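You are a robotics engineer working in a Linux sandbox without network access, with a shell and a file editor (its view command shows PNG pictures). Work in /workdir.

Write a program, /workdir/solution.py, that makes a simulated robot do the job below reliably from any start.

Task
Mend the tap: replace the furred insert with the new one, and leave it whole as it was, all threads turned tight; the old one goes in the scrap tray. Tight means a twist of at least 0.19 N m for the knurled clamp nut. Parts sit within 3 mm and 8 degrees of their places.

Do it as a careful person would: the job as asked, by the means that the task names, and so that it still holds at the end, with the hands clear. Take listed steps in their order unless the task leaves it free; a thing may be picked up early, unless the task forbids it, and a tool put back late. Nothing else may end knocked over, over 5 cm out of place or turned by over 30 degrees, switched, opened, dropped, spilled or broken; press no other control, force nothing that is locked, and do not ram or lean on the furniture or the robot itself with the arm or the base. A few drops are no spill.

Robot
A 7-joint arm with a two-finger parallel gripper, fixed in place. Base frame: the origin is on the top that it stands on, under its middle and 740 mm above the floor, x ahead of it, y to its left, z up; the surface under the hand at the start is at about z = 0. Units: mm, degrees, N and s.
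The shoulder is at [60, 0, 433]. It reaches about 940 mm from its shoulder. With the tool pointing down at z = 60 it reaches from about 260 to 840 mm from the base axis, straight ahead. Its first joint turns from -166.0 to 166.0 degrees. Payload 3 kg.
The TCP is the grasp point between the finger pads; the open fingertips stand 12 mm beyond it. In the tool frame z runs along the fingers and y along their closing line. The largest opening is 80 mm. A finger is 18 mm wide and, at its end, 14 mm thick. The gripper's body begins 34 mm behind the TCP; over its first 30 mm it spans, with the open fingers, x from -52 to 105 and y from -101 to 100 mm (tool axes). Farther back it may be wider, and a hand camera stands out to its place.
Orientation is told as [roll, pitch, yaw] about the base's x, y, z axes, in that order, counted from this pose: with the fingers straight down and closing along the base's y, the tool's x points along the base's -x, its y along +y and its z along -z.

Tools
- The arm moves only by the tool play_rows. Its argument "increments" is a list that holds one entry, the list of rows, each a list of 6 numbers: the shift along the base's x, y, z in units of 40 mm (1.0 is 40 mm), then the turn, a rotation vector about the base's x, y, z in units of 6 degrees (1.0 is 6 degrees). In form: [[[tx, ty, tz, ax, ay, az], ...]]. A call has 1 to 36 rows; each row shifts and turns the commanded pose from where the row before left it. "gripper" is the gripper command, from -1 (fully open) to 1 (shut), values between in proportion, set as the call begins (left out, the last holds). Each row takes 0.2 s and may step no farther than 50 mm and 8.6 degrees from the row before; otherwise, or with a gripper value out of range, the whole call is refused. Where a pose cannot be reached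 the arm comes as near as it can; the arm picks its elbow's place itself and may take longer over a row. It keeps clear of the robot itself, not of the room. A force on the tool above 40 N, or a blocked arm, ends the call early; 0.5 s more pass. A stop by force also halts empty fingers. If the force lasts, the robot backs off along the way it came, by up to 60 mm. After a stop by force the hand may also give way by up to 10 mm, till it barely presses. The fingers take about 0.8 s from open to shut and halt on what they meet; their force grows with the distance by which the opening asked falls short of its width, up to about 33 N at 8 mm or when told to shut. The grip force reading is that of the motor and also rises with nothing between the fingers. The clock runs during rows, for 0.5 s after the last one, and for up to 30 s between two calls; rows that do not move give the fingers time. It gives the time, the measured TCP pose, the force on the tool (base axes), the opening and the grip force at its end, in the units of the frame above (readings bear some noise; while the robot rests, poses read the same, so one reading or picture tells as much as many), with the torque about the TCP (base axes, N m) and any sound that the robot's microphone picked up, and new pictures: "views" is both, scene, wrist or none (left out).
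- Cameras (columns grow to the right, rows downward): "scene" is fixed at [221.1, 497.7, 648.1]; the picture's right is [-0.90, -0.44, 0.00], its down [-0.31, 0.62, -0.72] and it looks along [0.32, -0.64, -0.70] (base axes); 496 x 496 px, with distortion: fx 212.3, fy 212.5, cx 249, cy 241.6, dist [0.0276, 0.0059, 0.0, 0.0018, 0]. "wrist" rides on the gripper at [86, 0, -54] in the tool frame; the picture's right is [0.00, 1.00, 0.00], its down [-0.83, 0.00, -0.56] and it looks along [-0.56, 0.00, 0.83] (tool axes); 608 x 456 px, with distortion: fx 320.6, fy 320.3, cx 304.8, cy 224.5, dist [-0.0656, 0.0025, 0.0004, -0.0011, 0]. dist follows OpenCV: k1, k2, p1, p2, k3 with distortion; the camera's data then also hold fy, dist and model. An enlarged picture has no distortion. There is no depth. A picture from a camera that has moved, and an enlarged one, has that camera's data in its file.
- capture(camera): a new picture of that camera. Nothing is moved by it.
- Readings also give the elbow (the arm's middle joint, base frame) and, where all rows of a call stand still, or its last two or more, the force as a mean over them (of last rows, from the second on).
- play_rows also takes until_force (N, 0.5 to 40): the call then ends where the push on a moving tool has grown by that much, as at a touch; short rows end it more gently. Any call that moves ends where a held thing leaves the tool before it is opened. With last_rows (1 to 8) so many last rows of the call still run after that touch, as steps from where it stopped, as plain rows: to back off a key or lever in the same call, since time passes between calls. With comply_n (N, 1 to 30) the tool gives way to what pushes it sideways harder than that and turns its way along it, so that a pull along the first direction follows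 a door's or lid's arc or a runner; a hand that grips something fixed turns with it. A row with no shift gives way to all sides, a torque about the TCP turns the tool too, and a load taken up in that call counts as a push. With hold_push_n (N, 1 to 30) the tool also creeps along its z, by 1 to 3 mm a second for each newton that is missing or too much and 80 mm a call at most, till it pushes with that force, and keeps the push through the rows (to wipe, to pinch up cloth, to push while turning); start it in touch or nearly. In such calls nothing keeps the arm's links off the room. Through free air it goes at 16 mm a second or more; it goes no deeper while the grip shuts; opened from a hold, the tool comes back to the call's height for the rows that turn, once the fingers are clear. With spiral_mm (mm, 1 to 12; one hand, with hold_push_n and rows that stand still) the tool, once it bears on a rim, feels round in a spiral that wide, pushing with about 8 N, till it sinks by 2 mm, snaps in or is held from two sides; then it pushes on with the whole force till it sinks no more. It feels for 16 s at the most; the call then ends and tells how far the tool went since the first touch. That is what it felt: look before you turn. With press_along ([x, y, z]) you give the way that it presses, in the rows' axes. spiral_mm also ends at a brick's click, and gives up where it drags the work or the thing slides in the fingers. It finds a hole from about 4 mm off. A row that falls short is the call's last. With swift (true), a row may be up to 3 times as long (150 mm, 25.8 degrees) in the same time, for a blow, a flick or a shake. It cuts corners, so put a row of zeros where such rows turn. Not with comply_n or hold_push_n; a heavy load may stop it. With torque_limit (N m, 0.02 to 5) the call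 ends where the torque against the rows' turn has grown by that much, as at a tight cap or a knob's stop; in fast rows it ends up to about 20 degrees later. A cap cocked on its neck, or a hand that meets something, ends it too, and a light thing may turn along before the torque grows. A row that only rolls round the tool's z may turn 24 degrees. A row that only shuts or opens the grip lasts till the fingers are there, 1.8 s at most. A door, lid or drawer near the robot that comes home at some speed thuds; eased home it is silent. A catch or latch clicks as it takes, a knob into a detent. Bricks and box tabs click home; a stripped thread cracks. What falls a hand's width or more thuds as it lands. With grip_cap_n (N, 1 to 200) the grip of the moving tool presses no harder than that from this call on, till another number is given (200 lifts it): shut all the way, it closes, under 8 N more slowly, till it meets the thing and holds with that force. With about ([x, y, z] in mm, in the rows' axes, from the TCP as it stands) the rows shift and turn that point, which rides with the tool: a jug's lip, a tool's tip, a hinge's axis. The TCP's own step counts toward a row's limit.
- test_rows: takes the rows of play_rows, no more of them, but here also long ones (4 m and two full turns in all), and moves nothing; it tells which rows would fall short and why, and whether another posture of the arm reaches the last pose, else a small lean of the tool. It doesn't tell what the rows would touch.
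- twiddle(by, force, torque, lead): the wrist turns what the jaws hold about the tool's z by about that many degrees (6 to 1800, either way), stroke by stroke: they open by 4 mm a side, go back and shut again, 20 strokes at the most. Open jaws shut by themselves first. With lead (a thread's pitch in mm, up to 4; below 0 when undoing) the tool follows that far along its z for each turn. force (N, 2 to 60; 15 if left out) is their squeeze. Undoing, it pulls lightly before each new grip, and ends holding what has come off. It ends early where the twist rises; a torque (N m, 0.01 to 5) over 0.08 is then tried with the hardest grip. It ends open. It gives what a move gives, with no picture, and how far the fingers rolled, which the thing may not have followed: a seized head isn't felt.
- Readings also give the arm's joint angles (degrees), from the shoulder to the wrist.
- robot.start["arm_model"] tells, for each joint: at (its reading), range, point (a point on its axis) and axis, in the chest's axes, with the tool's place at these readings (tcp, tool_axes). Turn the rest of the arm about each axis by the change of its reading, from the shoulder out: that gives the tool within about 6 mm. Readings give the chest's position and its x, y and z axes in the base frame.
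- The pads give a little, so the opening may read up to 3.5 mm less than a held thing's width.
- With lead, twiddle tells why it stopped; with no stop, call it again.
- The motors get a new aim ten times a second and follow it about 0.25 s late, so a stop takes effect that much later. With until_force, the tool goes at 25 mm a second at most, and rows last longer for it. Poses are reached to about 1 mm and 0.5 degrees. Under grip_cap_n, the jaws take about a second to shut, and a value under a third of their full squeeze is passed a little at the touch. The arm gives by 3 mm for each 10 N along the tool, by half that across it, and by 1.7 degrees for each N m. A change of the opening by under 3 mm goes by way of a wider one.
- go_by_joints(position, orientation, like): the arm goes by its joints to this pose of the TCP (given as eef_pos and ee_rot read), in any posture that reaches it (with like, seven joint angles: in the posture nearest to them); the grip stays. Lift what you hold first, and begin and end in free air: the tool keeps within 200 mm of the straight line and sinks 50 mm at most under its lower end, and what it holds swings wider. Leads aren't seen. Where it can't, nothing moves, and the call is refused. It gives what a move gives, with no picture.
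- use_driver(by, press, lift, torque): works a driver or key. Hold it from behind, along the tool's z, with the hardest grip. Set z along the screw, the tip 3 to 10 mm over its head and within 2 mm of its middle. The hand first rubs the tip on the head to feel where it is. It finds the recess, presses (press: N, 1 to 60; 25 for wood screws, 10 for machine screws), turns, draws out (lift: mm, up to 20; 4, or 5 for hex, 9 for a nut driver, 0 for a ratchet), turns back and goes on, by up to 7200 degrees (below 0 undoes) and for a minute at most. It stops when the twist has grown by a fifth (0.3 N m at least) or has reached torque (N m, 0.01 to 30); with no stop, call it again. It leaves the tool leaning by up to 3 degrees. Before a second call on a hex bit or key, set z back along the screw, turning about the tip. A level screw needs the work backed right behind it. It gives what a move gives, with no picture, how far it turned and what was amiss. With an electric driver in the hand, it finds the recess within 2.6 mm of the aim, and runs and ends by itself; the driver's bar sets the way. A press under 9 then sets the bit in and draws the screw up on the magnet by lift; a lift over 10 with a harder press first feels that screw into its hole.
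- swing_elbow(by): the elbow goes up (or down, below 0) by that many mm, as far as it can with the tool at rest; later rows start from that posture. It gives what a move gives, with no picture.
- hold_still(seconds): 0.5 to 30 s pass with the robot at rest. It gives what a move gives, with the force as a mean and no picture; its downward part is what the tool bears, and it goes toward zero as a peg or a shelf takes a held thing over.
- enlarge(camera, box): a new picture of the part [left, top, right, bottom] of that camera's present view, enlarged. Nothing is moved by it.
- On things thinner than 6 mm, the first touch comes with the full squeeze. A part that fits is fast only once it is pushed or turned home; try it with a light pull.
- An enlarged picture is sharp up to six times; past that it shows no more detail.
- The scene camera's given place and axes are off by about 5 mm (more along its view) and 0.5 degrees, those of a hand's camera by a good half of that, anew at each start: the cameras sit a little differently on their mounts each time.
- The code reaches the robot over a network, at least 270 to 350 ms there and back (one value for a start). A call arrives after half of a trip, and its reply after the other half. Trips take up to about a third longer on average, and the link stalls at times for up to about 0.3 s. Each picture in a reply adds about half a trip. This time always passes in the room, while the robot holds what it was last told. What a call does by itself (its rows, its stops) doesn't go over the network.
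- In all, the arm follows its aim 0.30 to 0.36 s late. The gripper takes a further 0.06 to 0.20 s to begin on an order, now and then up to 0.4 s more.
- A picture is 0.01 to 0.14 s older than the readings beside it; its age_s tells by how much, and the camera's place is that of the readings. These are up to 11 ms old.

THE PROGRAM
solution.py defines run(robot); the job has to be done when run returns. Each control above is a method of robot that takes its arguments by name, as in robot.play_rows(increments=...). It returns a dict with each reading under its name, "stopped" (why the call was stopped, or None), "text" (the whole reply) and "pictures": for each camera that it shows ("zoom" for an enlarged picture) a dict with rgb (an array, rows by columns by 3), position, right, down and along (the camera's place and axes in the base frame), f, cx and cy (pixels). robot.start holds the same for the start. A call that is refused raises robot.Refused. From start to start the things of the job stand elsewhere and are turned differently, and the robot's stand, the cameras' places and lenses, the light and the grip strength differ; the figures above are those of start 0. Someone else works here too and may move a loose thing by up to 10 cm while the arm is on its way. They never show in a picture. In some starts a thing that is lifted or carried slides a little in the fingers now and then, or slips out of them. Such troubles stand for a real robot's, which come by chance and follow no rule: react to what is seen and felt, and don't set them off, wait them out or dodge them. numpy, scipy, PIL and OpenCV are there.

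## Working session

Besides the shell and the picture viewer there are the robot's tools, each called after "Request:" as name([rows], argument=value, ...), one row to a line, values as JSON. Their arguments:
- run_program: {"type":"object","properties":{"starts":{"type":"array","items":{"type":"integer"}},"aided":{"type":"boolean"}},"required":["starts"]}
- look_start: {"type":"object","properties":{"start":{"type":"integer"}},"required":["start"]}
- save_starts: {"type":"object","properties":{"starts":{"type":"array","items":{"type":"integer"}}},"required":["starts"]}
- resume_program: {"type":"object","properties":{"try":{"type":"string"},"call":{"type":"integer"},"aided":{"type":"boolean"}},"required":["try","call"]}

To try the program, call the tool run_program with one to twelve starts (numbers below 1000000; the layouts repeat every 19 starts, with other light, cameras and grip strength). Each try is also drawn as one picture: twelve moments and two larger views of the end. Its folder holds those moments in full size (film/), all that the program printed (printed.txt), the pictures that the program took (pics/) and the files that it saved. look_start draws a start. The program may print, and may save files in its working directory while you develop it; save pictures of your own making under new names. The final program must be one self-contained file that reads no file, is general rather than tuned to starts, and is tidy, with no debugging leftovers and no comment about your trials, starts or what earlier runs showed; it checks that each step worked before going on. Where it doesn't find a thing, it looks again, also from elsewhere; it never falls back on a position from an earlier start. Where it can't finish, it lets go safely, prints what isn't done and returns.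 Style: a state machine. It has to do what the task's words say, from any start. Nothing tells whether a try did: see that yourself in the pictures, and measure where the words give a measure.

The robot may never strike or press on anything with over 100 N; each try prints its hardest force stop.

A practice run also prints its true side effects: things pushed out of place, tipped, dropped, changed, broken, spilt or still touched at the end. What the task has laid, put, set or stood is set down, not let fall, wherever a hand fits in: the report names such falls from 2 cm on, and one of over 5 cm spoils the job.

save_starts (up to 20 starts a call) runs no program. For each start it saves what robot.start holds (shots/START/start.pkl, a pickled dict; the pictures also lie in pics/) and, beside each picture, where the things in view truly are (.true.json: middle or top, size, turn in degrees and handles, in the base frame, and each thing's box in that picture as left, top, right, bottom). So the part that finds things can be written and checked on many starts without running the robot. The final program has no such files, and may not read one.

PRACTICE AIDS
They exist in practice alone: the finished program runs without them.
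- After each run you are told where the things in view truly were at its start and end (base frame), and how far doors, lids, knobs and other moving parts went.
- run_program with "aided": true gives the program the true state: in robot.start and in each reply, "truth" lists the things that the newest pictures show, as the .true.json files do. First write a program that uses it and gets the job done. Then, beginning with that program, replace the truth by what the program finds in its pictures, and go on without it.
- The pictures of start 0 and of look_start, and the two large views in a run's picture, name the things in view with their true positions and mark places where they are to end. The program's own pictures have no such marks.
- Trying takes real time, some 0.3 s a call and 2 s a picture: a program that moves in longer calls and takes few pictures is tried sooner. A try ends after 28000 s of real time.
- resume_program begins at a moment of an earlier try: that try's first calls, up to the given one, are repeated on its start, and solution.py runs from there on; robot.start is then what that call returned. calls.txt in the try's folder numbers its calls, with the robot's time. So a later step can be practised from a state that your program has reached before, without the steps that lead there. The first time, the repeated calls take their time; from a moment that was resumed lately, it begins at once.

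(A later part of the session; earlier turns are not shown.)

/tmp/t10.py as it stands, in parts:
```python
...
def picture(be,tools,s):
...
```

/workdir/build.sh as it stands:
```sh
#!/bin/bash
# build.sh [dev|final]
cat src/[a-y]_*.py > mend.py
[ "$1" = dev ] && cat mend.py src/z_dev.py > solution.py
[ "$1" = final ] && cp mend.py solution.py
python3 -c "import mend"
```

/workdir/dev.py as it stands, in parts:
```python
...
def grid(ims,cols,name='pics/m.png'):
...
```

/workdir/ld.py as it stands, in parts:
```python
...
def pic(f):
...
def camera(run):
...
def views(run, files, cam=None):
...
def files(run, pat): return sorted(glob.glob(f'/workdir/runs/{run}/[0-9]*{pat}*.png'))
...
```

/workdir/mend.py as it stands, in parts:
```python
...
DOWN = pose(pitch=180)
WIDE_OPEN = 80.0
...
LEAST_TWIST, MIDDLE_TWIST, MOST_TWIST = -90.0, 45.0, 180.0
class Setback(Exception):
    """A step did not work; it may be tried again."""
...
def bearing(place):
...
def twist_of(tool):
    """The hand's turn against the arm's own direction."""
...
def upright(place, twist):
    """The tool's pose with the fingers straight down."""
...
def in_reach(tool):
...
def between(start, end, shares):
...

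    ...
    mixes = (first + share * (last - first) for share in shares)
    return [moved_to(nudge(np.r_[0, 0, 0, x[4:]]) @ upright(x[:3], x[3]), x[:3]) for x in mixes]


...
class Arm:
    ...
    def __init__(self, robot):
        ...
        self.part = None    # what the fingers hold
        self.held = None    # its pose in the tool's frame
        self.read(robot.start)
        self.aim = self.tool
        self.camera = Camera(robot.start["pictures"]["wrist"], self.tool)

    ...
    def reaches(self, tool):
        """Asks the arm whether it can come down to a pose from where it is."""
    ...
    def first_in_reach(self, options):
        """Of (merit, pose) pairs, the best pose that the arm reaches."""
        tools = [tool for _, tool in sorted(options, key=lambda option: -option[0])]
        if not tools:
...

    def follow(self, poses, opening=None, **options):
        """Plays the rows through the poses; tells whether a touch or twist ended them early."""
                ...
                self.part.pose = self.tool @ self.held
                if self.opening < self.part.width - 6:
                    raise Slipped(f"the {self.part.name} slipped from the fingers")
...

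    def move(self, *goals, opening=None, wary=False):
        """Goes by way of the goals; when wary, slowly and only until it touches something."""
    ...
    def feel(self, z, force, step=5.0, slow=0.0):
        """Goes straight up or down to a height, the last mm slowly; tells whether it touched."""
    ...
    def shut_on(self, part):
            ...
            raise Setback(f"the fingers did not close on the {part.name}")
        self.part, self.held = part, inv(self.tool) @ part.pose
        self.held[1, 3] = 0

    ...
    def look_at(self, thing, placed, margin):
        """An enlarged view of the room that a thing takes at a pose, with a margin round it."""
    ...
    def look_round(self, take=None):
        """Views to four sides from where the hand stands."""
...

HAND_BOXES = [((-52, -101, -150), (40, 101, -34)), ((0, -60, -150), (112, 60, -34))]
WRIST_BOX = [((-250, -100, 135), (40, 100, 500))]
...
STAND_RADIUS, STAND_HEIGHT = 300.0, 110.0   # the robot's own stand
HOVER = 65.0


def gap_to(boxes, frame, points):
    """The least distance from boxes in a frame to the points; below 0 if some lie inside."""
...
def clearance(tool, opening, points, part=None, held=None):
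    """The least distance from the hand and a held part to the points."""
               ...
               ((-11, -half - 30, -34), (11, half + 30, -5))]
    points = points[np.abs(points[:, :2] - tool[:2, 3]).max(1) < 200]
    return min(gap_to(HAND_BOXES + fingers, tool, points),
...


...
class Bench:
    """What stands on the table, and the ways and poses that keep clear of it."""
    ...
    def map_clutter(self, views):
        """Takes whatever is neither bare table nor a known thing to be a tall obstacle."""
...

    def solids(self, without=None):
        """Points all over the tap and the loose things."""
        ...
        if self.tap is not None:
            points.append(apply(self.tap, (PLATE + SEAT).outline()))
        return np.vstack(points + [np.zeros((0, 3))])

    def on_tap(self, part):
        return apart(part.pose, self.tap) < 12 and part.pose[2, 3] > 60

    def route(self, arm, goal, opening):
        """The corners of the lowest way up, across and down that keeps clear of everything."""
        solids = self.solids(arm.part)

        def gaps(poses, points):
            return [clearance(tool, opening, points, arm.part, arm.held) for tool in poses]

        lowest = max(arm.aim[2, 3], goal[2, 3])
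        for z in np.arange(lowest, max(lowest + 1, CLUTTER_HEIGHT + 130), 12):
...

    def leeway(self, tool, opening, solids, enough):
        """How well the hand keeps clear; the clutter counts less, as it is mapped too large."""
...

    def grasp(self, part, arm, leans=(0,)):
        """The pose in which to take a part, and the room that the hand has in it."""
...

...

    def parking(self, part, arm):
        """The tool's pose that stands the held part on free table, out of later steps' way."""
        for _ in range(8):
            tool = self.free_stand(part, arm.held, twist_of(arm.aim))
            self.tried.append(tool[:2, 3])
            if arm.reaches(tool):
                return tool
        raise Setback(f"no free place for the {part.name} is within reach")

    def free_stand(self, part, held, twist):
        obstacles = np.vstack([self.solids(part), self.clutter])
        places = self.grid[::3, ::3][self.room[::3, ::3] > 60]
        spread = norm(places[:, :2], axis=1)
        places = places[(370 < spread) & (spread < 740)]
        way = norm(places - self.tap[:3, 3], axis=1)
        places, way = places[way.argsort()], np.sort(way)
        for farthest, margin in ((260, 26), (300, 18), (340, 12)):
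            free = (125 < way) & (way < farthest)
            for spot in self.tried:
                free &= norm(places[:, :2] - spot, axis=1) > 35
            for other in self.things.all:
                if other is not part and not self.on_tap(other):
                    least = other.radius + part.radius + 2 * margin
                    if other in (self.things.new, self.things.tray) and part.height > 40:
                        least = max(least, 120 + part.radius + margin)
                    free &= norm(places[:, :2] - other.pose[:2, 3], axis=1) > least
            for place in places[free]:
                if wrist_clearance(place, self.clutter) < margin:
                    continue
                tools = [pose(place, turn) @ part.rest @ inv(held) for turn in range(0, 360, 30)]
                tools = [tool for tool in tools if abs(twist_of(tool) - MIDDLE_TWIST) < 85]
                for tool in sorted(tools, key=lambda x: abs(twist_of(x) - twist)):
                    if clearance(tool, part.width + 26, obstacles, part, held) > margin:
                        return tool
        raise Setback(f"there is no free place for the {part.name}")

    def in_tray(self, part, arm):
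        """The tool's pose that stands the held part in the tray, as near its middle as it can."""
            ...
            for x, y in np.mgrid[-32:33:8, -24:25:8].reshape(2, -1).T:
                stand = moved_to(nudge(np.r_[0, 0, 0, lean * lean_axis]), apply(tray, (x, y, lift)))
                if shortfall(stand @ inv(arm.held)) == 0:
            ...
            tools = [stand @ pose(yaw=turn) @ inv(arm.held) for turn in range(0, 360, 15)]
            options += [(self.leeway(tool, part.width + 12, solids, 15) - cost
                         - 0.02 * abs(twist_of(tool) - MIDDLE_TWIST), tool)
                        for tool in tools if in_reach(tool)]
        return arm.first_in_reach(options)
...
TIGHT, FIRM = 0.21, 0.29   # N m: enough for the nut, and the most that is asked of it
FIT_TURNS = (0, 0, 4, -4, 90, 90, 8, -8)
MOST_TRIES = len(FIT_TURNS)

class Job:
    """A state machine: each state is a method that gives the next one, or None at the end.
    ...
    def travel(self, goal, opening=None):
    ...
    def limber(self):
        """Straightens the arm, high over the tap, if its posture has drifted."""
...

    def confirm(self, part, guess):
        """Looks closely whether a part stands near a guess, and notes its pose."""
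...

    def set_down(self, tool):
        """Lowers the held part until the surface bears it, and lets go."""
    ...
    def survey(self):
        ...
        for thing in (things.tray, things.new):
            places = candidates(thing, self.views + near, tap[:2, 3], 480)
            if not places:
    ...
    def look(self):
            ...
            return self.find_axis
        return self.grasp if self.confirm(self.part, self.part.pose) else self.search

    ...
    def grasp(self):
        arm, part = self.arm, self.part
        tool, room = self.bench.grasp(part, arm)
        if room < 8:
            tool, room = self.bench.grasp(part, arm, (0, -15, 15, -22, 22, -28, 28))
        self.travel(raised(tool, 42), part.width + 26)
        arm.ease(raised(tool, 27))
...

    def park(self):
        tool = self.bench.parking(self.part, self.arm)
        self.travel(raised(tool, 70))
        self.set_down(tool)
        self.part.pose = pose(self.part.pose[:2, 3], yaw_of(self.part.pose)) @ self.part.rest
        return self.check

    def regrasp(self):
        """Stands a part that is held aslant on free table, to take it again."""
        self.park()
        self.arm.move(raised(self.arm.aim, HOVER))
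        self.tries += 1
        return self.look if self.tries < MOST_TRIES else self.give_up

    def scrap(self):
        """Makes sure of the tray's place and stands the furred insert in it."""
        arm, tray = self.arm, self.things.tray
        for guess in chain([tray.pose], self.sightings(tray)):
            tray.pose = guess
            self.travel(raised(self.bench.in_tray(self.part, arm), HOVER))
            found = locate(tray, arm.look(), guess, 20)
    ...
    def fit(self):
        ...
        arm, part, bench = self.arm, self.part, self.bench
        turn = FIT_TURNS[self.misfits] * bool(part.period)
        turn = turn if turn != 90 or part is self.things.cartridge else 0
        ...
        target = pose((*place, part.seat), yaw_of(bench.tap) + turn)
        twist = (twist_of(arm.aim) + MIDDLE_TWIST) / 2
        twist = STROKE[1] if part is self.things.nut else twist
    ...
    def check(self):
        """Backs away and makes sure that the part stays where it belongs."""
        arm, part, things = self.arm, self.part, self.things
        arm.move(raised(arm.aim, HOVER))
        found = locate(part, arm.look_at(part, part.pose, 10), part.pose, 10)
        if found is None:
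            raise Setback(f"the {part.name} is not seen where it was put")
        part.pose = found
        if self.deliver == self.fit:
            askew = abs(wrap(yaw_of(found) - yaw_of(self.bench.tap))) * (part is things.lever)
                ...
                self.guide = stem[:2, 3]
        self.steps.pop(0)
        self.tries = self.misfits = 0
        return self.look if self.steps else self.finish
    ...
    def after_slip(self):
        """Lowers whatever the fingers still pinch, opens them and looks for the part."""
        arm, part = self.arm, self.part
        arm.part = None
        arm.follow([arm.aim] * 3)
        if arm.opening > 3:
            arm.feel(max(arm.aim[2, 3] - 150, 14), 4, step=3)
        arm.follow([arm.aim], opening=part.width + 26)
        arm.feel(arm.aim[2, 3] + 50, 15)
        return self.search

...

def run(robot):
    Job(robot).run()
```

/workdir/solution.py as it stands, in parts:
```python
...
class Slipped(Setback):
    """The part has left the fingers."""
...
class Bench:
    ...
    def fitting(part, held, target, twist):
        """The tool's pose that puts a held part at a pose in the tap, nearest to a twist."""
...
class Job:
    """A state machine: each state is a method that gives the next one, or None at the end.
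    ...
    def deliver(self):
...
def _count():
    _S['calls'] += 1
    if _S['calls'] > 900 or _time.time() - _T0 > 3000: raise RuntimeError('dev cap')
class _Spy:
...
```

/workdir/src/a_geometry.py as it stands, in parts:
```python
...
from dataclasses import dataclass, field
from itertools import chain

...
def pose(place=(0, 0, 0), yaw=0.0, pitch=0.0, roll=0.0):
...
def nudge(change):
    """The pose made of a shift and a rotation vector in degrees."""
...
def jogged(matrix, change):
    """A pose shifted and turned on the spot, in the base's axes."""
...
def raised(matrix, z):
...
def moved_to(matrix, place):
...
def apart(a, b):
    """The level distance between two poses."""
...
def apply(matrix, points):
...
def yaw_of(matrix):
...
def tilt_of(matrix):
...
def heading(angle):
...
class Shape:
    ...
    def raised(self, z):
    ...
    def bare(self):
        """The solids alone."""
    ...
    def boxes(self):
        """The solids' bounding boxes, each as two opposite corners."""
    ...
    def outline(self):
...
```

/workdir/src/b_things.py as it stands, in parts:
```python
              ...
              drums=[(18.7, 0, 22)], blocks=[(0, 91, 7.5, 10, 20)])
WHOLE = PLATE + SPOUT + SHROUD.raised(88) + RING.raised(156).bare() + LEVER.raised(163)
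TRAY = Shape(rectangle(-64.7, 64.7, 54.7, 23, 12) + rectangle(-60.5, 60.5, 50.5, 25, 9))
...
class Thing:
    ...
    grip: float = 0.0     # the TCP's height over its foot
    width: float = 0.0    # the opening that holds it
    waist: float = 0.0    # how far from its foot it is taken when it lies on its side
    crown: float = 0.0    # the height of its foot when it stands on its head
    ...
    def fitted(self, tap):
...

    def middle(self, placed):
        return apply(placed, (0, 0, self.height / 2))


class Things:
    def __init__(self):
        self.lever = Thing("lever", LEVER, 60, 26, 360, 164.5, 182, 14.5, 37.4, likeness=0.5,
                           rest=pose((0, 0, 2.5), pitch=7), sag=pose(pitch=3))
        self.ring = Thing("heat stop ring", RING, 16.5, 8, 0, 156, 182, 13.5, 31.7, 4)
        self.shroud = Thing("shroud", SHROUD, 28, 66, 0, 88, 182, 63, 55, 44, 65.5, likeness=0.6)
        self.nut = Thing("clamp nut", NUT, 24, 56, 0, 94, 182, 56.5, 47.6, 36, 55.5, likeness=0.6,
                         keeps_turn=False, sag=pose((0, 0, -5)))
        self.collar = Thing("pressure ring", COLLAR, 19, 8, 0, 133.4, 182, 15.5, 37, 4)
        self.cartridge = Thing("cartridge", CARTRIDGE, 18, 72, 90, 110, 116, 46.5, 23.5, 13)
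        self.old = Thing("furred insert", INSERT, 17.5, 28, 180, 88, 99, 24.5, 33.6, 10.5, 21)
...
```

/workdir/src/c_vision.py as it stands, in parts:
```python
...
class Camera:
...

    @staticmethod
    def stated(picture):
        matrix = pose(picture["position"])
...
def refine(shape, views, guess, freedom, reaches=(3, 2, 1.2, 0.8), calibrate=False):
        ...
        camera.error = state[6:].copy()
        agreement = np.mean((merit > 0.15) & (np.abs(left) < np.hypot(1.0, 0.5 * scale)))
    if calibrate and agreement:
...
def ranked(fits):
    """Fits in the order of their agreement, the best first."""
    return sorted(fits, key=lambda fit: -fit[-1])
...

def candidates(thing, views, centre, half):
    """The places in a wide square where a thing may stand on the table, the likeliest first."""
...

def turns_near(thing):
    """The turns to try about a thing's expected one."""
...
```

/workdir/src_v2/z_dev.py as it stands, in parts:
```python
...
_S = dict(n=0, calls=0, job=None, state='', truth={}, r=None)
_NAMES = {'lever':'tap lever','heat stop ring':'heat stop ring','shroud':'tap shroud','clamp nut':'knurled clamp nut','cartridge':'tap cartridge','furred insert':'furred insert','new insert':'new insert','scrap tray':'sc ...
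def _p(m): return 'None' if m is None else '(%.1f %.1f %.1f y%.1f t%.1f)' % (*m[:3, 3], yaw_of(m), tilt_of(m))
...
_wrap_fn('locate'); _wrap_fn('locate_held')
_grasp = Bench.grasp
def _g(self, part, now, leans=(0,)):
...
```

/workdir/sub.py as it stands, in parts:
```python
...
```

```bash
cd /workdir; python3 - <<'E'
from sub import *
cut(V,"def candidates(","def turns_near(",'''def turns_of(thing, guess, step):
    """The turns about the upright that make a thing at a pose look different."""
    return np.arange(0, 360 if 45 < tilt_of(guess) < 135 else thing.period or 1, step)


def candidates(thing, views, guesses, half, allowed=lambda placed: True):
    """The poses that a thing may have in a wide square round the guesses, the likeliest first."""
    big = thing.radius > 40
    fits = []
    for guess in guesses:
        turns = turns_of(thing, guess, 5 if big else 15)
        places = search(thing.shape, views, guess, half, 4 if big else 2.5, turns, 100)
        places = (place for place in places if allowed(place) and has_tint(thing, views, place))
        fits += [refine(thing.shape, views, place, [5, 5, 0, 0, 0, 6], (5, 3, 2))
                 for place in islice(places, 6)]
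    return [placed for placed, _ in ranked(fits)]


def identify(part, views, guesses, allowed):
    """A part's pose, however it has fallen, if close views show it near one of the guesses."""
    fits = []
    for guess in guesses:
        places = search(part.shape, views, guess, 15 + part.height / 2, 1.5,
                        turns_of(part, guess, 6), 2)
        fits += [refine(part.shape, views, place, [2, 2, 3, 0, 0, 4], (4, 3, 2, 1.2))
                 for place in places if allowed(place) and has_tint(part, views, place)]
    for placed, _ in ranked(fits)[:3]:
        tipped, agreement = refine(part.shape, views, placed, [3, 3, 5, 8, 8, 4], (5, 4, 3, 2, 1.2))
        fits.append((tipped, agreement - 0.06))
    fits = ranked((placed, agreement - tilt_of(placed) / 4000) for placed, agreement in fits)
    return fits[0][0] if fits and fits[0][1] > 0.42 else None


''')
sub(G,"import chain","import chain, islice")
sub(J,"candidates(thing, self.views + near, tap[:2, 3], 480)","candidates(thing, self.views + near, [pose(tap[:2, 3])], 480)")
E
./build.sh; cat > /tmp/t33.py <<'E'
from ld import *
import sys,time,re
N=dict(lever='tap lever',ring='heat stop ring',shroud='tap shroud',nut='knurled clamp nut',cartridge='tap cartridge',furred='furred insert',new='new insert')
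def bench_of(run):
    th=M.Things(); th.cartridge.shape=M.CORE+M.COLLAR.raised(23.4).bare(); b=M.Bench(th)
    l=[x for x in open(f'runs/{run}/log.txt') if x.startswith('   tap (')][0]
    P=[M.pose((float(x),float(y)),float(w)) for x,y,w in re.findall(r'\((\S+) (\S+) \S+ y(\S+) t',l)]
    b.tap,th.tray.pose,th.new.pose=P[:3]
    vs=views(run,files(run,'survey')[-12:]); vs[0].camera.error=np.array(pic(files(run,'look')[0])['err'])
    vs[0].camera.table_colour=np.median(M.colours_on(vs[4:],b.tap,160,0),0)
    b.map_clutter(vs[:8]); return th,b,vs[0].camera
def is_open(b,thing,placed):
    mid=thing.middle(placed); mid[2]=max(mid[2],25)
    i,j=np.round((mid[:2]-b.grid[0,0,:2])/b.CELL).astype(int)
    if not(0<=i<len(b.room) and 0<=j<len(b.room)) or b.room[j,i]<=15: return False
    gaps=[M.gap_to(M.PLATE.boxes(),b.tap,[mid])]+[M.gap_to(o.shape.boxes(),o.pose,[mid]) for o in b.things.all if o is not thing and o.pose is not None]
    return min(gaps)>8
if __name__=='__main__':
  for s in sys.argv[1:]:
    run='032_start'+s
    th,b,cam=bench_of(run)
    parts=dict(lever=th.lever,ring=th.ring,shroud=th.shroud,nut=th.nut,cartridge=th.cartridge,furred=th.old,new=th.new)
    for k,part in parts.items():
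        fs=files(run,'drop_'+k)
        if not fs: continue
        vs=views(run,fs,cam); t=vs[-1].picture['truth'].get(N[k])
        if not t: continue
        c=np.array(t['centre']); t0=time.time(); spot=vs[0].tool[:2,3]
        ps=M.candidates(part,vs,[M.pose(spot)@r for r in part.rests(1)],330,lambda p:is_open(b,part,p))
        d=[np.linalg.norm((M.apply(p,(37*(k=='lever'),0,part.height/2))-c)[:2]) for p in ps]
        print(s,k,'true tilt',t.get('tilt'),'away %.0f'%np.linalg.norm(c[:2]-spot),[(round(x),round(M.tilt_of(p))) for x,p in zip(d,ps)][:7],'%.1fs'%(time.time()-t0),flush=True)
        good=[p for x,p in zip(d,ps) if x<15]
        part.pose=good[0] if good else None
E
(python3 - 0 2 3 10 < /tmp/t33.py > /tmp/o1 & python3 - 8 13 14 17 < /tmp/t33.py > /tmp/o2; wait); cat /tmp/o1 /tmp/o2
```

```text
0 lever true tilt 7 away 41 [(1, 7), (37, 7), (124, 7), (16, 7), (107, 7), (196, 7)] 2.0s
0 ring true tilt 0 away 7 [(0, 0), (86, 90), (75, 0), (217, 0), (172, 0), (293, 0), (20, 90)] 2.3s
0 shroud true tilt 0 away 13 [(1, 0), (0, 180), (74, 90), (8, 90), (2, 90), (322, 180), (156, 0)] 4.3s
0 nut true tilt 0 away 3 [(1, 0), (2, 180), (300, 0), (299, 180), (2, 90), (3, 90), (5, 90)] 4.2s
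0 cartridge true tilt 0 away 3 [(0, 0), (266, 0), (10, 90), (9, 90), (252, 0), (324, 0), (83, 0)] 2.8s
0 furred true tilt 90 away 91 [(1, 90), (6, 90), (3, 180), (108, 180), (29, 180), (277, 180), (118, 90)] 4.0s
0 new true tilt 0 away 79 [(0, 0), (0, 180), (3, 90), (4, 90), (4, 90)] 3.3s
2 lever true tilt 176 away 64 [(2, 7), (36, 7), (39, 7), (264, 7), (64, 7), (11, 7)] 2.0s
2 ring true tilt 180 away 19 [(1, 0), (63, 90), (112, 90), (49, 90), (67, 0), (124, 0), (212, 0)] 2.4s
2 shroud true tilt 0 away 12 [(0, 0), (1, 180), (77, 90), (9, 90), (10, 90), (313, 180), (17, 90)] 4.4s
2 nut true tilt 0 away 31 [(0, 0), (0, 180), (272, 0), (269, 180), (276, 0), (381, 0), (274, 180)] 4.4s
2 cartridge true tilt 89 away 131 [(1, 90), (23, 0), (80, 0), (21, 90), (28, 90), (36, 0), (11, 0)] 3.2s
2 furred true tilt 0 away 11 [(0, 180), (0, 0), (339, 180), (349, 180), (163, 180), (98, 90), (101, 90)] 3.5s
2 new true tilt 90 away 19 [(1, 90), (7, 90), (3, 180), (2, 0), (4, 90)] 3.8s
3 lever true tilt 7 away 44 [(1, 7), (37, 7), (117, 7), (96, 7), (18, 7), (107, 7)] 2.2s
3 ring true tilt 90 away 14 [(1, 90), (74, 90), (94, 90), (75, 90), (42, 90), (154, 0), (59, 90)] 2.3s
3 shroud true tilt 0 away 10 [(1, 0), (1, 180), (89, 90), (90, 90), (92, 90), (238, 180), (14, 90)] 4.5s
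3 nut true tilt 0 away 13 [(1, 0), (1, 180), (109, 90), (3, 90), (3, 90), (4, 90), (367, 0)] 4.4s
3 cartridge true tilt 0 away 6 [(1, 0), (310, 0), (10, 90), (10, 90), (240, 0), (10, 90), (12, 90)] 2.9s
3 furred true tilt 0 away 14 [(1, 0), (1, 180), (206, 90), (177, 90), (192, 0), (4, 90), (303, 0)] 4.0s
3 new true tilt 0 away 11 [(1, 0), (0, 180), (4, 90), (4, 90), (6, 90), (21, 90), (21, 90)] 4.4s
10 lever true tilt 176 away 65 [(3, 7), (35, 7), (73, 7), (17, 7), (50, 7), (39, 7)] 2.1s
10 ring true tilt 31 away 184 [(4, 0), (316, 90), (113, 90), (158, 90), (183, 90), (311, 0), (29, 0)] 2.4s
8 lever true tilt 176 away 91 [(2, 7), (339, 7), (411, 7), (189, 7), (153, 7), (173, 7)] 2.0s
8 ring true tilt 0 away 11 [(0, 0), (45, 90), (63, 90), (45, 90), (58, 90), (173, 0), (74, 0)] 2.3s
8 shroud true tilt 90 away 247 [(304, 90), (293, 90), (319, 90), (2, 90), (438, 90), (403, 0), (406, 180)] 4.2s
8 nut true tilt 90 away 148 [(1, 90), (1, 90), (1, 90), (15, 90), (16, 90), (15, 90), (178, 0)] 4.1s
8 cartridge true tilt 0 away 6 [(1, 0), (294, 0), (10, 90), (249, 90), (11, 90), (78, 90), (12, 90)] 3.0s
8 furred true tilt 90 away 30 [(1, 90), (4, 180), (4, 0), (235, 180), (194, 180), (132, 0), (85, 90)] 3.4s
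8 new true tilt 180 away 180 [(1, 180), (1, 0), (3, 90), (11, 90), (214, 180), (17, 90)] 3.7s
13 lever true tilt 176 away 102 [(3, 7), (136, 7), (118, 7), (127, 7), (18, 7), (37, 7)] 2.1s
13 ring true tilt 180 away 187 [(1, 0), (292, 90), (248, 90), (251, 90), (193, 90), (200, 0), (187, 90)] 2.2s
13 shroud true tilt 90 away 244 [(318, 90), (281, 90), (318, 90), (493, 90), (319, 90), (456, 180), (3, 90)] 4.3s
13 nut true tilt 0 away 12 [(0, 0), (0, 180), (159, 90), (4, 90), (201, 180), (213, 0), (2, 90)] 4.3s
13 cartridge true tilt 0 away 9 [(1, 0), (109, 0), (10, 90), (9, 90), (236, 0), (10, 90), (18, 90)] 3.0s
13 furred true tilt 90 away 25 [(0, 90), (431, 180), (88, 90), (59, 90), (94, 180), (7, 180), (5, 0)] 3.8s
13 new true tilt 0 away 9 [(1, 0), (1, 180), (4, 90), (3, 90), (24, 90)] 4.0s
14 lever true tilt 7 away 33 [(0, 7), (140, 7), (37, 7), (121, 7), (113, 7), (15, 7)] 2.1s
14 ring true tilt 180 away 7 [(1, 0), (72, 90), (48, 90), (73, 90), (62, 0), (342, 0), (157, 0)] 2.4s
17 lever true tilt 7 away 59 [(1, 7), (35, 7), (60, 7), (112, 7), (9, 7), (131, 7)] 2.0s
17 ring true tilt 90 away 976 [(1254, 90), (1238, 90), (1216, 90), (1079, 0), (1217, 0), (1151, 0), (1205, 0)] 2.5s
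17 shroud true tilt 0 away 19 [(1, 0), (1, 180), (82, 90), (86, 90), (3, 90), (107, 0), (11, 90)] 4.8s
17 nut true tilt 90 away 6 [(1, 90), (2, 90), (7, 90), (16, 0), (8, 90), (6, 90), (10, 0)] 4.4s
17 cartridge true tilt 90 away 87 [(1, 90), (48, 90), (27, 0), (224, 90), (181, 90), (22, 90), (8, 0)] 3.3s
17 furred true tilt 90 away 100 [(2, 90), (6, 90), (339, 90), (4, 180), (202, 90), (203, 90), (58, 90)] 3.9s
17 new true tilt 0 away 92 [(0, 180), (0, 0), (3, 90), (23, 90), (3, 90), (20, 90), (16, 90)] 4.2s
```

```bash
cd /workdir; python3 - <<'E'
from sub import *
# things
cut(T,"    def middle(self, placed):","class Things",'''    def middle(self, placed):
        return apply(placed, (0, 0, self.height / 2))

    @property
    def stands(self):
        return tilt_of(self.pose) < 45

    @property
    def width(self):
        """The opening that holds it as it stands or lies."""
        return self.neck if self.stands else 2 * self.radius - 1


''')
sub(T,"    width: float = 0.0    # the opening that holds it\n","    neck: float = 0.0     # the opening that holds it there\n")
# vision
sub(V,"        agreement = np.mean((merit > 0.15) & (np.abs(left) < np.hypot(1.0, 0.5 * scale)))",
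"        agreed = (merit > 0.15) & (np.abs(left) < np.hypot(1.0, 0.5 * scale))\n        agreement = agreed.sum() / max(len(agreed), 40)")
sub(V,'''    return [placed for placed, _ in ranked(fits)]


def identify''','''    return [placed for placed, _ in ranked(
        (placed, agreement - apart(placed, guesses[0]) / 2500) for placed, agreement in fits)]


def identify''')
cut(V,"def identify(","def turns_near(",'''def identify(part, views, guesses, allowed):
    """A part's pose, however it has fallen, if close views show it near one of the guesses."""
    fits = []
    for guess in guesses:
        turns = turns_of(part, guess, 6)
        for place in search(part.shape, views, guess, 15 + part.height / 2, 1.5, turns, 2):
            if allowed(place) and has_tint(part, views, place):
                placed, agreement = refine(part.shape, views, place, [2, 2, 3, 0, 0, 4])
                lift = placed[2, 3] - guess[2, 3]
                fits.append((raised(placed, -lift * (abs(lift) < 3.5)), agreement))
    for placed, _ in ranked(fits)[:3]:
        tipped, agreement = refine(part.shape, views, placed, [3, 3, 5, 8, 8, 4], (5, 4, 3, 2, 1.2))
        fits.append((tipped, agreement - 0.06))
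    fits = ranked((placed, agreement - tilt_of(placed) / 4000) for placed, agreement in fits)
    return fits[0][0] if fits and fits[0][1] > 0.42 else None


''')
# arm
sub(A,"        self.held = None    # its pose in the tool's frame\n","        self.held = None    # its pose in the tool's frame\n        self.span = None    # the opening with which it was taken\n")
sub(A,"self.opening < self.part.width - 6","self.opening < self.span - 6")
sub(A,"self.part, self.held = part, inv(self.tool) @ part.pose","self.part, self.held, self.span = part, inv(self.tool) @ part.pose, self.opening")
sub(A,"return [moved_to(nudge(np.r_[0, 0, 0, x[4:]]) @ upright(x[:3], x[3]), x[:3]) for x in mixes]","return [jogged(upright(x[:3], x[3]), np.r_[0, 0, 0, x[4:]]) for x in mixes]")
# bench
sub(B,"HAND_BOXES = [((-52, -101, -150), (40, 101, -34)), ((0, -60, -150), (112, 60, -34))]",
"HAND_BOXES = [((-52, -101, -150), (40, 101, -34)), ((0, -60, -150), (112, 60, -34)),\n              ((-60, -60, -290), (60, 60, -150))]")
sub(B,"HOVER = 65.0\n","HOVER = 65.0\nSTOOP = 27.0   # the most that the hand can lean to its camera's side, down at the table\n")
sub(B,"max(1) < 200]","max(1) < 200 + 200 * norm(tool[:2, 2])]")
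cut(B,"    def is_open(","    def solids(",'''    def room_at(self, place):
        """How far a place on the table is from the clutter."""
        cell = (place[1::-1] - self.grid[0, 0, 1::-1]) / self.CELL
        return ndimage.map_coordinates(self.room, cell[:, None], order=0)[0]

    def is_open(self, thing, placed):
        """Whether a thing could be at a pose: on the tap, or on the table where nothing else is."""
        middle = np.r_[thing.middle(placed)[:2], 25]
        gaps = [gap_to(PLATE.boxes(), self.tap, [middle])]
        gaps += [gap_to(other.shape.boxes(), other.pose, [middle])
                 for other in self.things.all if other is not thing]
        return placed[2, 3] > 80 or (min(gaps) > 8 and self.room_at(middle) > 5
                                     and norm(middle) < 880)

''')
sub(B,"            points.append(apply(self.tap, (PLATE + SEAT).outline()))","            points.append(apply(self.tap, BODY.outline()))")
sub(T,"WHOLE = PLATE","BODY = sum((SPOUT.raised(z) for z in (-20, -40, -60)), PLATE + SEAT)   # with no room under it\nWHOLE = PLATE")
cut(B,"    def on_tap(","    def route(",'''    def on_tap(self, part):
        return apart(part.pose, self.tap) < 25 and part.pose[2, 3] > 80

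    def is_seated(self, part):
        return self.on_tap(part) and part.pose[2, 3] < part.seat + 4

    def in_tray(self, part):
        x, y, z = apply(inv(self.things.tray.pose), part.middle(part.pose))
        return abs(x) < 50 and abs(y) < 40 and z < 26

''')
cut(B,"    def grasp(","    @staticmethod\n    def fitting",'''    def upright_grips(self, part, leans):
        """(merit, pose) pairs for taking a standing part from above."""
        stand, turns = part.pose, range(0, 360, 15)
        if self.is_seated(part):
            stand = pose((*part.pose[:2, 3], part.seat), yaw_of(part.pose))
        if part.shape is LEVER:
            turns = [min((0, 180), key=lambda turn: abs(
                twist_of(self.tap @ pose(yaw=turn) @ DOWN) - MIDDLE_TWIST))]
        for lean, turn in product(leans, turns):
            grip = pose((0, 0, part.grip), turn, lean) @ DOWN
            stranded = part.keeps_turn and not in_reach(part.fitted(self.tap) @ grip)
            yield -0.1 * abs(lean) - 8 * stranded, stand @ grip

    @staticmethod
    def fallen_grips(part):
        """(merit, pose) pairs for taking a fallen part: stooping toward its top, or upright."""
        x, y, z = part.pose[:3, 2]
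        if z < -0.7:
            waist, grips = part.crown - part.waist - 5, product(range(0, 360, 15), [STOOP])
        else:
            top = math.degrees(math.atan2(y, x))
            waist, grips = part.waist, [(top + 180, STOOP), (top + 180, 0), (top, 0)]
        for turn, lean in grips:
            tool = pose(apply(part.pose, (0, 0, waist)), turn) @ DOWN @ pose(pitch=-lean)
            yield 15 * (lean > 0) - 50 * (lean > 0 and twist_of(tool) > 125), tool @ pose((0, 0, -7))

    def grasp(self, part, arm):
        """The pose in which to take a part; the hand leans only where it is short of room."""
        solids = np.zeros((0, 3)) if self.on_tap(part) else self.solids(part)
        opening = part.width + 26
        for leans, least in (((0,), 8), ((0, -15, 15, -22, 22, -28, 28), -6)):
            grips = self.upright_grips(part, leans) if part.stands else self.fallen_grips(part)
            tool = arm.first_in_reach(
                (tool, merit + self.leeway(tool, opening, solids, 25) - 500 * (not in_reach(tool))
                 - 0.04 * abs(twist_of(tool) - MIDDLE_TWIST)
                 - 0.02 * abs(twist_of(tool) - twist_of(arm.aim))) for merit, tool in grips)
            if clearance(tool, opening, solids) >= least:
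                return tool
        raise Setback(f"the hand has no room at the {part.name}")

''')
sub(A,'''        """Of (merit, pose) pairs, the best pose that the arm reaches."""
        tools = [tool for _, tool in sorted(options, key=lambda option: -option[0])]''','''        """Of (pose, merit) pairs, the best pose that the arm reaches."""
        tools = [tool for tool, _ in ranked(options)]''')
sub(V,'''    """Fits in the order of their agreement, the best first."""''','''    """Tuples in the order of their last entry, the highest first."""''')
sub(G,"import chain, islice","import chain, islice, product")
cut(B,"    def parking(","        obstacles = np.vstack",'''    def parking(self, part, arm):
        """The tool's pose that puts the held part on free table, out of later steps' way."""
        for _ in range(8):
            tool = self.free_stand(part, arm)
            self.tried.append(part.middle(tool @ arm.held)[:2])
            if arm.reaches(tool):
                return tool
        raise Setback(f"no free place for the {part.name} is within reach")

    @staticmethod
    def laying(part, arm):
        """The hand's lean for putting the held part down, and the twists to try with it.

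        The hand cannot lean far enough to stand a fallen part quite upright, so the part is let go
        on the edge of its foot and rocks the rest of the way. One that was taken upright across
        its side is laid with its top toward the base, and one that stood on its head on its side.
        """
        x, _, z = (arm.held @ inv(part.rest))[:3, 2]
        slant = math.degrees(math.atan2(x, -z))
        if 75 < abs(slant) < 120:
            return slant - math.copysign(90, slant), (0, 30, -30) if slant > 0 else (150, 120)
        sway = 0.55 * math.degrees(math.atan2(2 * part.radius, part.height))
        lean = slant - 102 if slant > 90 else min(slant, 90 - STOOP - sway)
        if lean > 12:
            return lean, (140, 160, 115)
        return lean, sorted(range(-30, 121, 30), key=lambda twist: abs(twist - twist_of(arm.aim)))

    def free_stand(self, part, arm):
        lean, twists = self.laying(part, arm)
        lying = DOWN @ pose(pitch=lean) @ arm.held
        offset = np.r_[part.middle(lying)[:2], apply(lying, part.shape.outline())[:, 2].min()]
        hand = pose(-offset) @ DOWN @ pose(pitch=lean)
''')
cut(B,"                tools = [pose(place, turn) @ part.rest","        raise Setback(f\"there is no free",'''                for tool in (pose(place, bearing(place) + twist) @ hand for twist in twists):
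                    if (norm(apply(tool, (0, 0, -200))[:2]) > 335 and
                            clearance(tool, arm.opening + 26, obstacles, part, arm.held) > margin):
                        return tool
''')
sub(B,"    def in_tray(self, part, arm):","    def scrapping(self, part, arm):")
sub(B,"stand = moved_to(nudge(np.r_[0, 0, 0, lean * lean_axis]), apply(tray, (x, y, lift)))","stand = nudge(np.r_[apply(tray, (x, y, lift)), lean * lean_axis])")
sub(B,'''            options += [(self.leeway(tool, part.width + 12, solids, 15) - cost
                         - 0.02 * abs(twist_of(tool) - MIDDLE_TWIST), tool)
''','''            options += [(tool, self.leeway(tool, part.width + 12, solids, 15) - cost
                         - 0.02 * abs(twist_of(tool) - MIDDLE_TWIST))
''')
# job
sub(J,"self.bench.in_tray(self.part, arm)","self.bench.scrapping(self.part, arm)",2)
cut(J,"FIT_TURNS = ","class Job",'''FIT_TURNS = (0, 0, 4, -4, 8, -8)
MOST_TRIES = 12


''')
cut(J,"    def confirm(","    def set_down(",'''    def confirm(self, part):
        """Looks closely whether a part stands where it is thought to, and notes its pose."""
        self.travel(raised(self.bench.grasp(part, self.arm), HOVER), WIDE_OPEN)
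        found = locate(part, self.arm.look_at(part, part.pose, 14), part.pose, 14)
        if found is not None:
            part.pose = found
        return found is not None

    def sightings(self, thing):
        """Poses that a thing may have, as seen from above its last place and round the tap."""
        tap = self.bench.tap[:2, 3]
        away = thing.pose[:2, 3] - tap
        vantages = [tap + away * min(1, 280 / (norm(away) + 1))]
        vantages += [tap + 140 * heading(turn) for turn in (0, 120, 240)]
        seen = []
        for vantage in vantages:
            self.travel(upright((*vantage, 350), twist_of(self.arm.aim)))
            guesses = [pose(vantage) @ rest for rest in thing.rests(1)]
            places = candidates(thing, self.arm.look_round(), guesses, 330,
                                partial(self.bench.is_open, thing))
            fresh = (place for place in places
                     if all(norm(thing.middle(place) - middle) > 22 for middle in seen))
            for place in islice(fresh, 2):
                seen.append(thing.middle(place))
                yield place

    def inspect(self, part, sighting):
        """Looks at a spot from four sides; gives the part's pose if it is there in any way."""
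        arm, bench = self.arm, self.bench
        middle = part.middle(sighting)
        if sighting[2, 3] > 80:
            z, heights = 290, np.arange(part.seat, part.mouth + 4, 8)
            guesses = [raised(bench.tap, height) for height in heights]
        else:
            z = 230 if bench.room_at(middle) > 140 else 320
            guesses = [pose(middle[:2]) @ rest for rest in part.rests(4)]
        self.travel(upright((*middle[:2], z), twist_of(arm.aim)), WIDE_OPEN)
        frame = pose(middle - (0, 0, part.height / 2), yaw_of(sighting))
        views = arm.look_round(lambda: arm.look_at(part, frame, 40))
        return identify(part, views, guesses, partial(bench.is_open, part))

''')
sub(G,"from itertools","from functools import partial\nfrom itertools")
cut(J,"        return self.grasp if self.confirm(self.part, self.part.pose)","        self.travel(raised(tool, 42)",'''        return self.grasp if self.part.stands and self.confirm(self.part) else self.search

    def search(self):
        """Looks for a part that has been moved or has fallen: on the tap, then on the table."""
        part, tap = self.part, self.bench.tap
        likely = [part.fitted(tap)] if apart(part.pose, tap) < 100 else []
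        for sighting in chain(likely, self.sightings(part)):
            found = self.inspect(part, sighting)
            if found is not None:
                part.pose = found
                return self.grasp
        self.tries += 4
        raise Setback(f"the {part.name} was not found")

    def grasp(self):
        """Takes the part, unless it has come to its place by itself."""
        arm, part, bench = self.arm, self.part, self.bench
        if (part is self.things.collar and bench.is_seated(part)
                or part is self.things.old and bench.in_tray(part)):
            return self.advance
        tool = bench.grasp(part, arm)
''')
cut(J,"    def park(self):","    def scrap(",'''    def park(self):
        part = self.part
        tool = self.bench.parking(part, self.arm)
        self.travel(raised(tool, 70))
        self.set_down(tool)
        if part.stands:
            part.pose = pose(part.pose[:2, 3], yaw_of(part.pose)) @ part.rest
        return self.check

    def regrasp(self):
        """Puts a part that is held aslant on free table, to take it again in a better way."""
        self.arm.move(raised(self.arm.aim, max(0, 230 - self.arm.aim[2, 3])))
        self.park()
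        self.arm.move(raised(self.arm.aim, 200))
        self.tries += 1
        return self.look if self.tries < MOST_TRIES else self.give_up

''')
cut(J,"        turn = FIT_TURNS[self.misfits]","        twist = (twist_of(arm.aim) + MIDDLE",'''        attempt, crosswise = divmod(self.misfits, 2 if part.period == 90 else 1)
        turn = FIT_TURNS[attempt % len(FIT_TURNS)] * bool(part.period) + 90 * crosswise
        place = bench.tap[:2, 3] if self.guide is None or attempt % 2 else self.guide
        target = pose((*place, part.seat), yaw_of(bench.tap) + turn)
''')
sub(J,'''        self.steps.pop(0)
        self.tries''','''        return self.advance

    def advance(self):
        self.steps.pop(0)
        self.tries''')
sub(J,'''        arm, part = self.arm, self.part
        arm.part = None
''','''        arm, part, things = self.arm, self.part, self.things
        if part is things.cartridge and things.collar.pose is None:
            part.shape = CORE + COLLAR.raised(23.4).bare()
            things.collar.pose = things.collar.fitted(self.bench.tap)
            self.steps.insert(self.steps.index((things.nut, self.fit)), (things.collar, self.fit))
        arm.part = None
''')
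sub(J,'''        """Lowers whatever the fingers still pinch, opens them and looks for the part."""''','''        """Lowers whatever the fingers still pinch, opens them and looks for the part.

        The cartridge may have lost its loose pressure ring, which then gets a step of its own.
        """''')
sub(J,"arm.follow([arm.aim], opening=part.width + 26)\n        arm.feel(arm.aim[2, 3] + 50, 15)\n        return self.search","arm.follow([arm.aim], opening=arm.span + 26)\n        arm.feel(arm.aim[2, 3] + 50, 15)\n        self.limber()\n        return self.search")
# dev
cut(D,"_grasp = Bench.grasp","def run(robot)",'''_identify = identify
def identify(part, views, guesses, allowed):
    _S['ag'] = []; out = _identify(part, views, guesses, allowed)
    _log('    identify', part.name, 'guess', _p(guesses[0]), '->', _p(out), sorted(_S['ag'])[::-1][:6], _true(part)); return out
_grasp = Bench.grasp
def _g(self, part, now):
    tool = _grasp(self, part, now); _log('    grasp pose', _p(tool @ DOWN), 'twist %.0f room %.0f' % (twist_of(tool), clearance(tool, part.width + 26, self.solids(part)))); return tool
Bench.grasp = _g
''')
sub(D,"'scrap tray':'scrap tray'}","'scrap tray':'scrap tray','pressure ring':'pressure ring'}")
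E
./build.sh dev; awk 'length>100{print FILENAME": "FNR}' src/[a-y]*.py
cat > /tmp/t34.py <<'E'
from ld import *
th=M.Things(); ag=[]
r0=M.refine
def rf(*a,**k):
    o=r0(*a,**k); ag.append(round(float(o[1]),2)); return o
M.refine=rf
import re
for n in (69,70,74,79):
    run='033_start%d'%n
    l=[x for x in open(f'runs/{run}/log.txt') if x.startswith('   tap (')][0]
    tap=[M.pose((float(x),float(y)),float(w)) for x,y,w in re.findall(r'\((\S+) (\S+) \S+ y(\S+) t',l)][0]
    vs=views(run,files(run,'find_axis')[-4:])
    for part in (th.shroud,th.nut,th.ring,th.lever,th.collar):
        ag.clear()
        p=M.identify(part,vs,[M.raised(tap,z) for z in np.arange(part.seat,part.mouth+4,8)],lambda p:True)
        print(n,part.name,None if p is None else (p[:3,3]-tap[:3,3],round(M.tilt_of(p))),sorted(ag)[::-1][:4])
E
python3 - < /tmp/t34.py
```

```text
src/e_bench.py: 146
69 shroud None [0.37, 0.36, 0.36, 0.25]
69 clamp nut (array([ 0.25,  0.4 , 94.  ]), 0) [0.53, 0.52, 0.22, 0.22]
69 heat stop ring None [0.37, 0.27, 0.25, 0.24]
69 lever None [0.3, 0.29, 0.27, 0.27]
69 pressure ring None [0.35, 0.33, 0.32, 0.32]
70 shroud None [0.4, 0.38, 0.35, 0.28]
70 clamp nut (array([-0.38,  0.07, 94.  ]), 0) [0.74, 0.72, 0.28, 0.27]
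70 heat stop ring None [0.27, 0.26, 0.25, 0.24]
70 lever None [0.28, 0.25, 0.25, 0.22]
70 pressure ring None [0.39, 0.34, 0.33, 0.33]
74 shroud None [0.4, 0.39, 0.27, 0.27]
74 clamp nut (array([-0.19,  0.45, 94.  ]), 0) [0.51, 0.5, 0.32, 0.27]
74 heat stop ring None [0.36, 0.34, 0.31, 0.28]
74 lever None [0.35, 0.33, 0.3, 0.28]
74 pressure ring None [0.34, 0.31, 0.31, 0.31]
79 shroud None [0.43, 0.41, 0.31, 0.31]
79 clamp nut (array([ 0.07, -0.27, 90.19]), 0) [0.83, 0.82, 0.34, 0.28]
79 heat stop ring None [0.38, 0.32, 0.32, 0.31]
79 lever None [0.33, 0.31, 0.29, 0.27]
79 pressure ring None [0.39, 0.37, 0.37, 0.36]
```

```bash
cd /workdir; python3 - <<'E'
from sub import *
sub(V,"def identify(part, views, guesses, allowed):","def identify(part, views, guesses, allowed, likeness):")
sub(V,"fits[0][1] > 0.42 else","fits[0][1] > likeness else")
sub(J,'''            z, heights = 290, np.arange(part.seat, part.mouth + 4, 8)
            guesses = [raised(bench.tap, height) for height in heights]
        else:
            z = 230 if bench.room_at(middle) > 140 else 320
''','''            z, likeness = 290, 0.5
            guesses = [raised(bench.tap, foot) for foot in np.arange(part.seat, part.mouth + 4, 6)]
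        else:
            z, likeness = 230 if bench.room_at(middle) > 140 else 320, 0.42
''')
sub(J,"partial(bench.is_open, part))","partial(bench.is_open, part), likeness)")
sub(D,"def identify(part, views, guesses, allowed):","def identify(part, views, guesses, *a):")
sub(D,"_identify(part, views, guesses, allowed)","_identify(part, views, guesses, *a)")
sub(D,"> 900 or _time.time() - _T0 > 3000","> 1500 or _time.time() - _T0 > 4000")
sub(B,'''            yield 15 * (lean > 0) - 50 * (lean > 0 and twist_of(tool) > 125), tool @ pose((0, 0, -7))''','''            yield bool(lean) * (15 if twist_of(tool) < 125 else -35), tool @ pose((0, 0, -7))''')
E
cat > hook.py <<'E'

import random
_rng = random.Random(0); _done = set()
def _lie(self):
    arm, part = self.arm, self.part
    _S['state'] = 'drop'
    tool = self.bench.parking(part, arm); self.bench.tried.pop()
    self.travel(raised(tool, 200))
    way = heading(bearing(tool[:, 3]) - 90 + _rng.uniform(-70, 70))
    tipped = jogged(arm.aim, np.r_[0, 0, 0, 55 * way, 0])
    with suppress(Setback): arm.move(tipped); arm.move(raised(tipped, -130))
    arm.part = None
    with suppress(Setback): arm.follow([arm.aim] * 2, opening=80)
    arm.move(raised(arm.aim, 150)); arm.move(upright(arm.aim[:3, 3], twist_of(arm.aim)), opening=0)
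    arm.part = part; print('DROP lie', part.name)
    raise Slipped('practice')
def _high(self, over):
    arm, part, bench = self.arm, self.part, self.bench
    _S['state'] = 'drop'
    target = raised(bench.tap, part.mouth + _rng.uniform(5, 25))
    goal = bench.fitting(part, arm.held, target, twist_of(arm.aim))
    off = _rng.uniform(0, 9) if over else _rng.uniform(35, 140)
    self.travel(pose(off * heading(_rng.uniform(0, 360))) @ goal)
    arm.part = None
    arm.follow([arm.aim] * 2, opening=arm.opening + 8)
    arm.move(raised(arm.aim, 30)); arm.follow([arm.aim], opening=0)
    arm.part = part; print('DROP', 'over' if over else 'high', part.name, round(off))
    raise Slipped('practice')
_carry = Job.carry
def _c(self):
    key = (self.part.name, self.deliver.__name__)
    if key in _done or key not in _PLAN: return _carry(self)
    _done.add(key); mode = _PLAN[key]
    return (lambda: _lie(self)) if mode == 'lie' else (lambda: _high(self, mode == 'over'))
Job.carry = _c
_run = run
def run(robot):
    _rng.seed(int(robot.start['pictures']['wrist']['rgb'].sum()))
    _run(robot)
E
./build.sh dev; cat hook.py >> solution.py; cat >> solution.py <<'E'
_PLAN = {('shroud','park'):'lie', ('clamp nut','park'):'lie', ('cartridge','park'):'lie', ('new insert','fit'):'lie'}
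E
```

```text
(no output)
```

Request:
run_program(starts=[0,2,3,12,13,16], aided=true)

```text
start 0: the program ran to its end; ended at 709 s after 340 calls; force stops 0; side effects: none; picture: runs/034_start0/film.png
truly, at the start (base frame, mm): new insert middle [592.0, 452.0, 14.0], turned -59.0 degrees; tap shroud middle [426.0, 253.0, 121.0], turned 45.0 degrees; heat stop ring middle [425.0, 253.0, 160.0], turned 45.0 degrees; tap lever middle [452.0, 279.0, 176.0], turned 45.0 degrees; scrap tray top [695.0, 272.0, 4.0], turned -80.0 degrees; leaflet middle [484.0, 585.0, 133.0], turned 37.0 degrees
truly, at the end (base frame, mm): tap shroud middle [425.0, 254.0, 121.0], turned 45.0 degrees; heat stop ring middle [425.0, 253.0, 161.0], turned 73.0 degrees; tap lever middle [452.0, 280.0, 175.0], turned 45.0 degrees; furred insert middle [695.0, 273.0, 18.0], turned 0.0 degrees; scrap tray top [695.0, 272.0, 4.0], turned -80.0 degrees; leaflet middle [484.0, 585.0, 133.0], turned 37.0 degrees; scrap tray middle [695.0, 272.0, 13.0], turned -80.0 degrees
Setback: the shroud slipped from the fingers
Setback: the fingers did not close on the heat stop ring
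end 708.5 calls 340 left 0

start 2: the program ran to its end; ended at 621 s after 293 calls; force stops 1, the hardest at 40 N; side effects: none; picture: runs/034_start2/film.png
truly, at the start (base frame, mm): new insert middle [335.0, 77.0, 14.0], turned -111.0 degrees; tap shroud middle [570.0, -78.0, 121.0], turned 180.0 degrees; heat stop ring middle [570.0, -78.0, 160.0], turned -180.0 degrees; tap lever middle [533.0, -78.0, 176.0], turned 180.0 degrees; scrap tray top [260.0, -108.0, 4.0], turned 180.0 degrees
truly, at the end (base frame, mm): tap shroud middle [570.0, -78.0, 121.0], turned -180.0 degrees; heat stop ring middle [570.0, -77.0, 161.0], turned -179.0 degrees; tap lever middle [533.0, -79.0, 175.0], turned -179.0 degrees; furred insert middle [259.0, -115.0, 18.0], turned 90.0 degrees; scrap tray top [260.0, -108.0, 4.0], turned -180.0 degrees; leaflet middle [327.0, -308.0, 133.0], turned 177.0 degrees
end 620.5 calls 293 left 0

start 3: the program ran to its end; ended at 673 s after 303 calls; force stops 0; side effects: none; picture: runs/034_start3/film.png
truly, at the start (base frame, mm): new insert middle [653.0, 414.0, 14.0], turned 62.0 degrees; tap shroud middle [355.0, 324.0, 121.0], turned 45.0 degrees; tap lever middle [381.0, 350.0, 176.0], turned 45.0 degrees; scrap tray top [553.0, 564.0, 4.0], turned 45.0 degrees
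truly, at the end (base frame, mm): tap shroud middle [355.0, 324.0, 121.0], turned 42.0 degrees; heat stop ring middle [355.0, 323.0, 161.0], turned 47.0 degrees; tap lever middle [381.0, 350.0, 175.0], turned 45.0 degrees; furred insert middle [554.0, 564.0, 18.0], turned 60.0 degrees; scrap tray top [553.0, 564.0, 4.0], turned 45.0 degrees; leaflet middle [357.0, 695.0, 133.0], turned 63.0 degrees
end 672.9 calls 303 left 0

start 12: the program ran to its end; ended at 654 s after 309 calls; force stops 0; side effects: none; picture: runs/034_start12/film.png
truly, at the start (base frame, mm): new insert middle [353.0, -294.0, 14.0], turned 79.0 degrees; tap shroud middle [419.0, -458.0, 121.0], turned 135.0 degrees; heat stop ring middle [419.0, -458.0, 160.0], turned 135.0 degrees; tap lever middle [393.0, -432.0, 176.0], turned 135.0 degrees; scrap tray top [178.0, -260.0, 4.0], turned 135.0 degrees; leaflet middle [-40.0, -384.0, 133.0], turned 149.0 degrees; scrap tray middle [178.0, -260.0, 13.0], turned 135.0 degrees
truly, at the end (base frame, mm): tap shroud middle [419.0, -458.0, 121.0], turned 134.0 degrees; heat stop ring middle [420.0, -458.0, 161.0], turned 135.0 degrees; tap lever middle [393.0, -433.0, 175.0], turned 136.0 degrees; furred insert middle [178.0, -260.0, 18.0], turned 30.0 degrees; scrap tray top [178.0, -260.0, 4.0], turned 135.0 degrees
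end 653.5 calls 309 left 0

start 13: the program ran to its end; ended at 692 s after 309 calls; force stops 1, the hardest at 40 N; side effects: none; picture: runs/034_start13/film.png
truly, at the start (base frame, mm): new insert middle [103.0, 402.0, 14.0], turned 95.0 degrees; tap shroud middle [178.0, 620.0, 121.0], turned -90.0 degrees; tap lever middle [178.0, 583.0, 176.0], turned -90.0 degrees; scrap tray top [208.0, 310.0, 4.0], turned -90.0 degrees; leaflet middle [433.0, 353.0, 133.0], turned -92.0 degrees; scrap tray middle [208.0, 310.0, 13.0], turned -90.0 degrees
truly, at the end (base frame, mm): tap shroud middle [178.0, 620.0, 121.0], turned -90.0 degrees; tap lever middle [178.0, 583.0, 175.0], turned -90.0 degrees; furred insert middle [209.0, 310.0, 18.0], turned -60.0 degrees; scrap tray top [208.0, 310.0, 4.0], turned -90.0 degrees; leaflet middle [433.0, 353.0, 133.0], turned -92.0 degrees
Setback: the fingers did not close on the heat stop ring
end 691.9 calls 309 left 0

start 16: the program ran to its end; ended at 704 s after 334 calls; force stops 0; side effects: none; picture: runs/034_start16/film.png
truly, at the start (base frame, mm): new insert middle [87.0, -455.0, 14.0], turned 22.0 degrees; tap shroud middle [72.0, -620.0, 121.0], turned 90.0 degrees; tap lever middle [72.0, -583.0, 176.0], turned 90.0 degrees; scrap tray top [42.0, -310.0, 4.0], turned 90.0 degrees; leaflet middle [-185.0, -433.0, 133.0], turned 95.0 degrees
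truly, at the end (base frame, mm): tap shroud middle [72.0, -620.0, 121.0], turned 90.0 degrees; tap lever middle [71.0, -584.0, 176.0], turned 90.0 degrees; furred insert middle [41.0, -310.0, 18.0], turned 105.0 degrees; scrap tray top [42.0, -310.0, 4.0], turned 90.0 degrees; leaflet middle [-185.0, -433.0, 133.0], turned 95.0 degrees
Setback: a pose was out of reach
Setback: a pose was out of reach
end 703.6 calls 334 left 0
```

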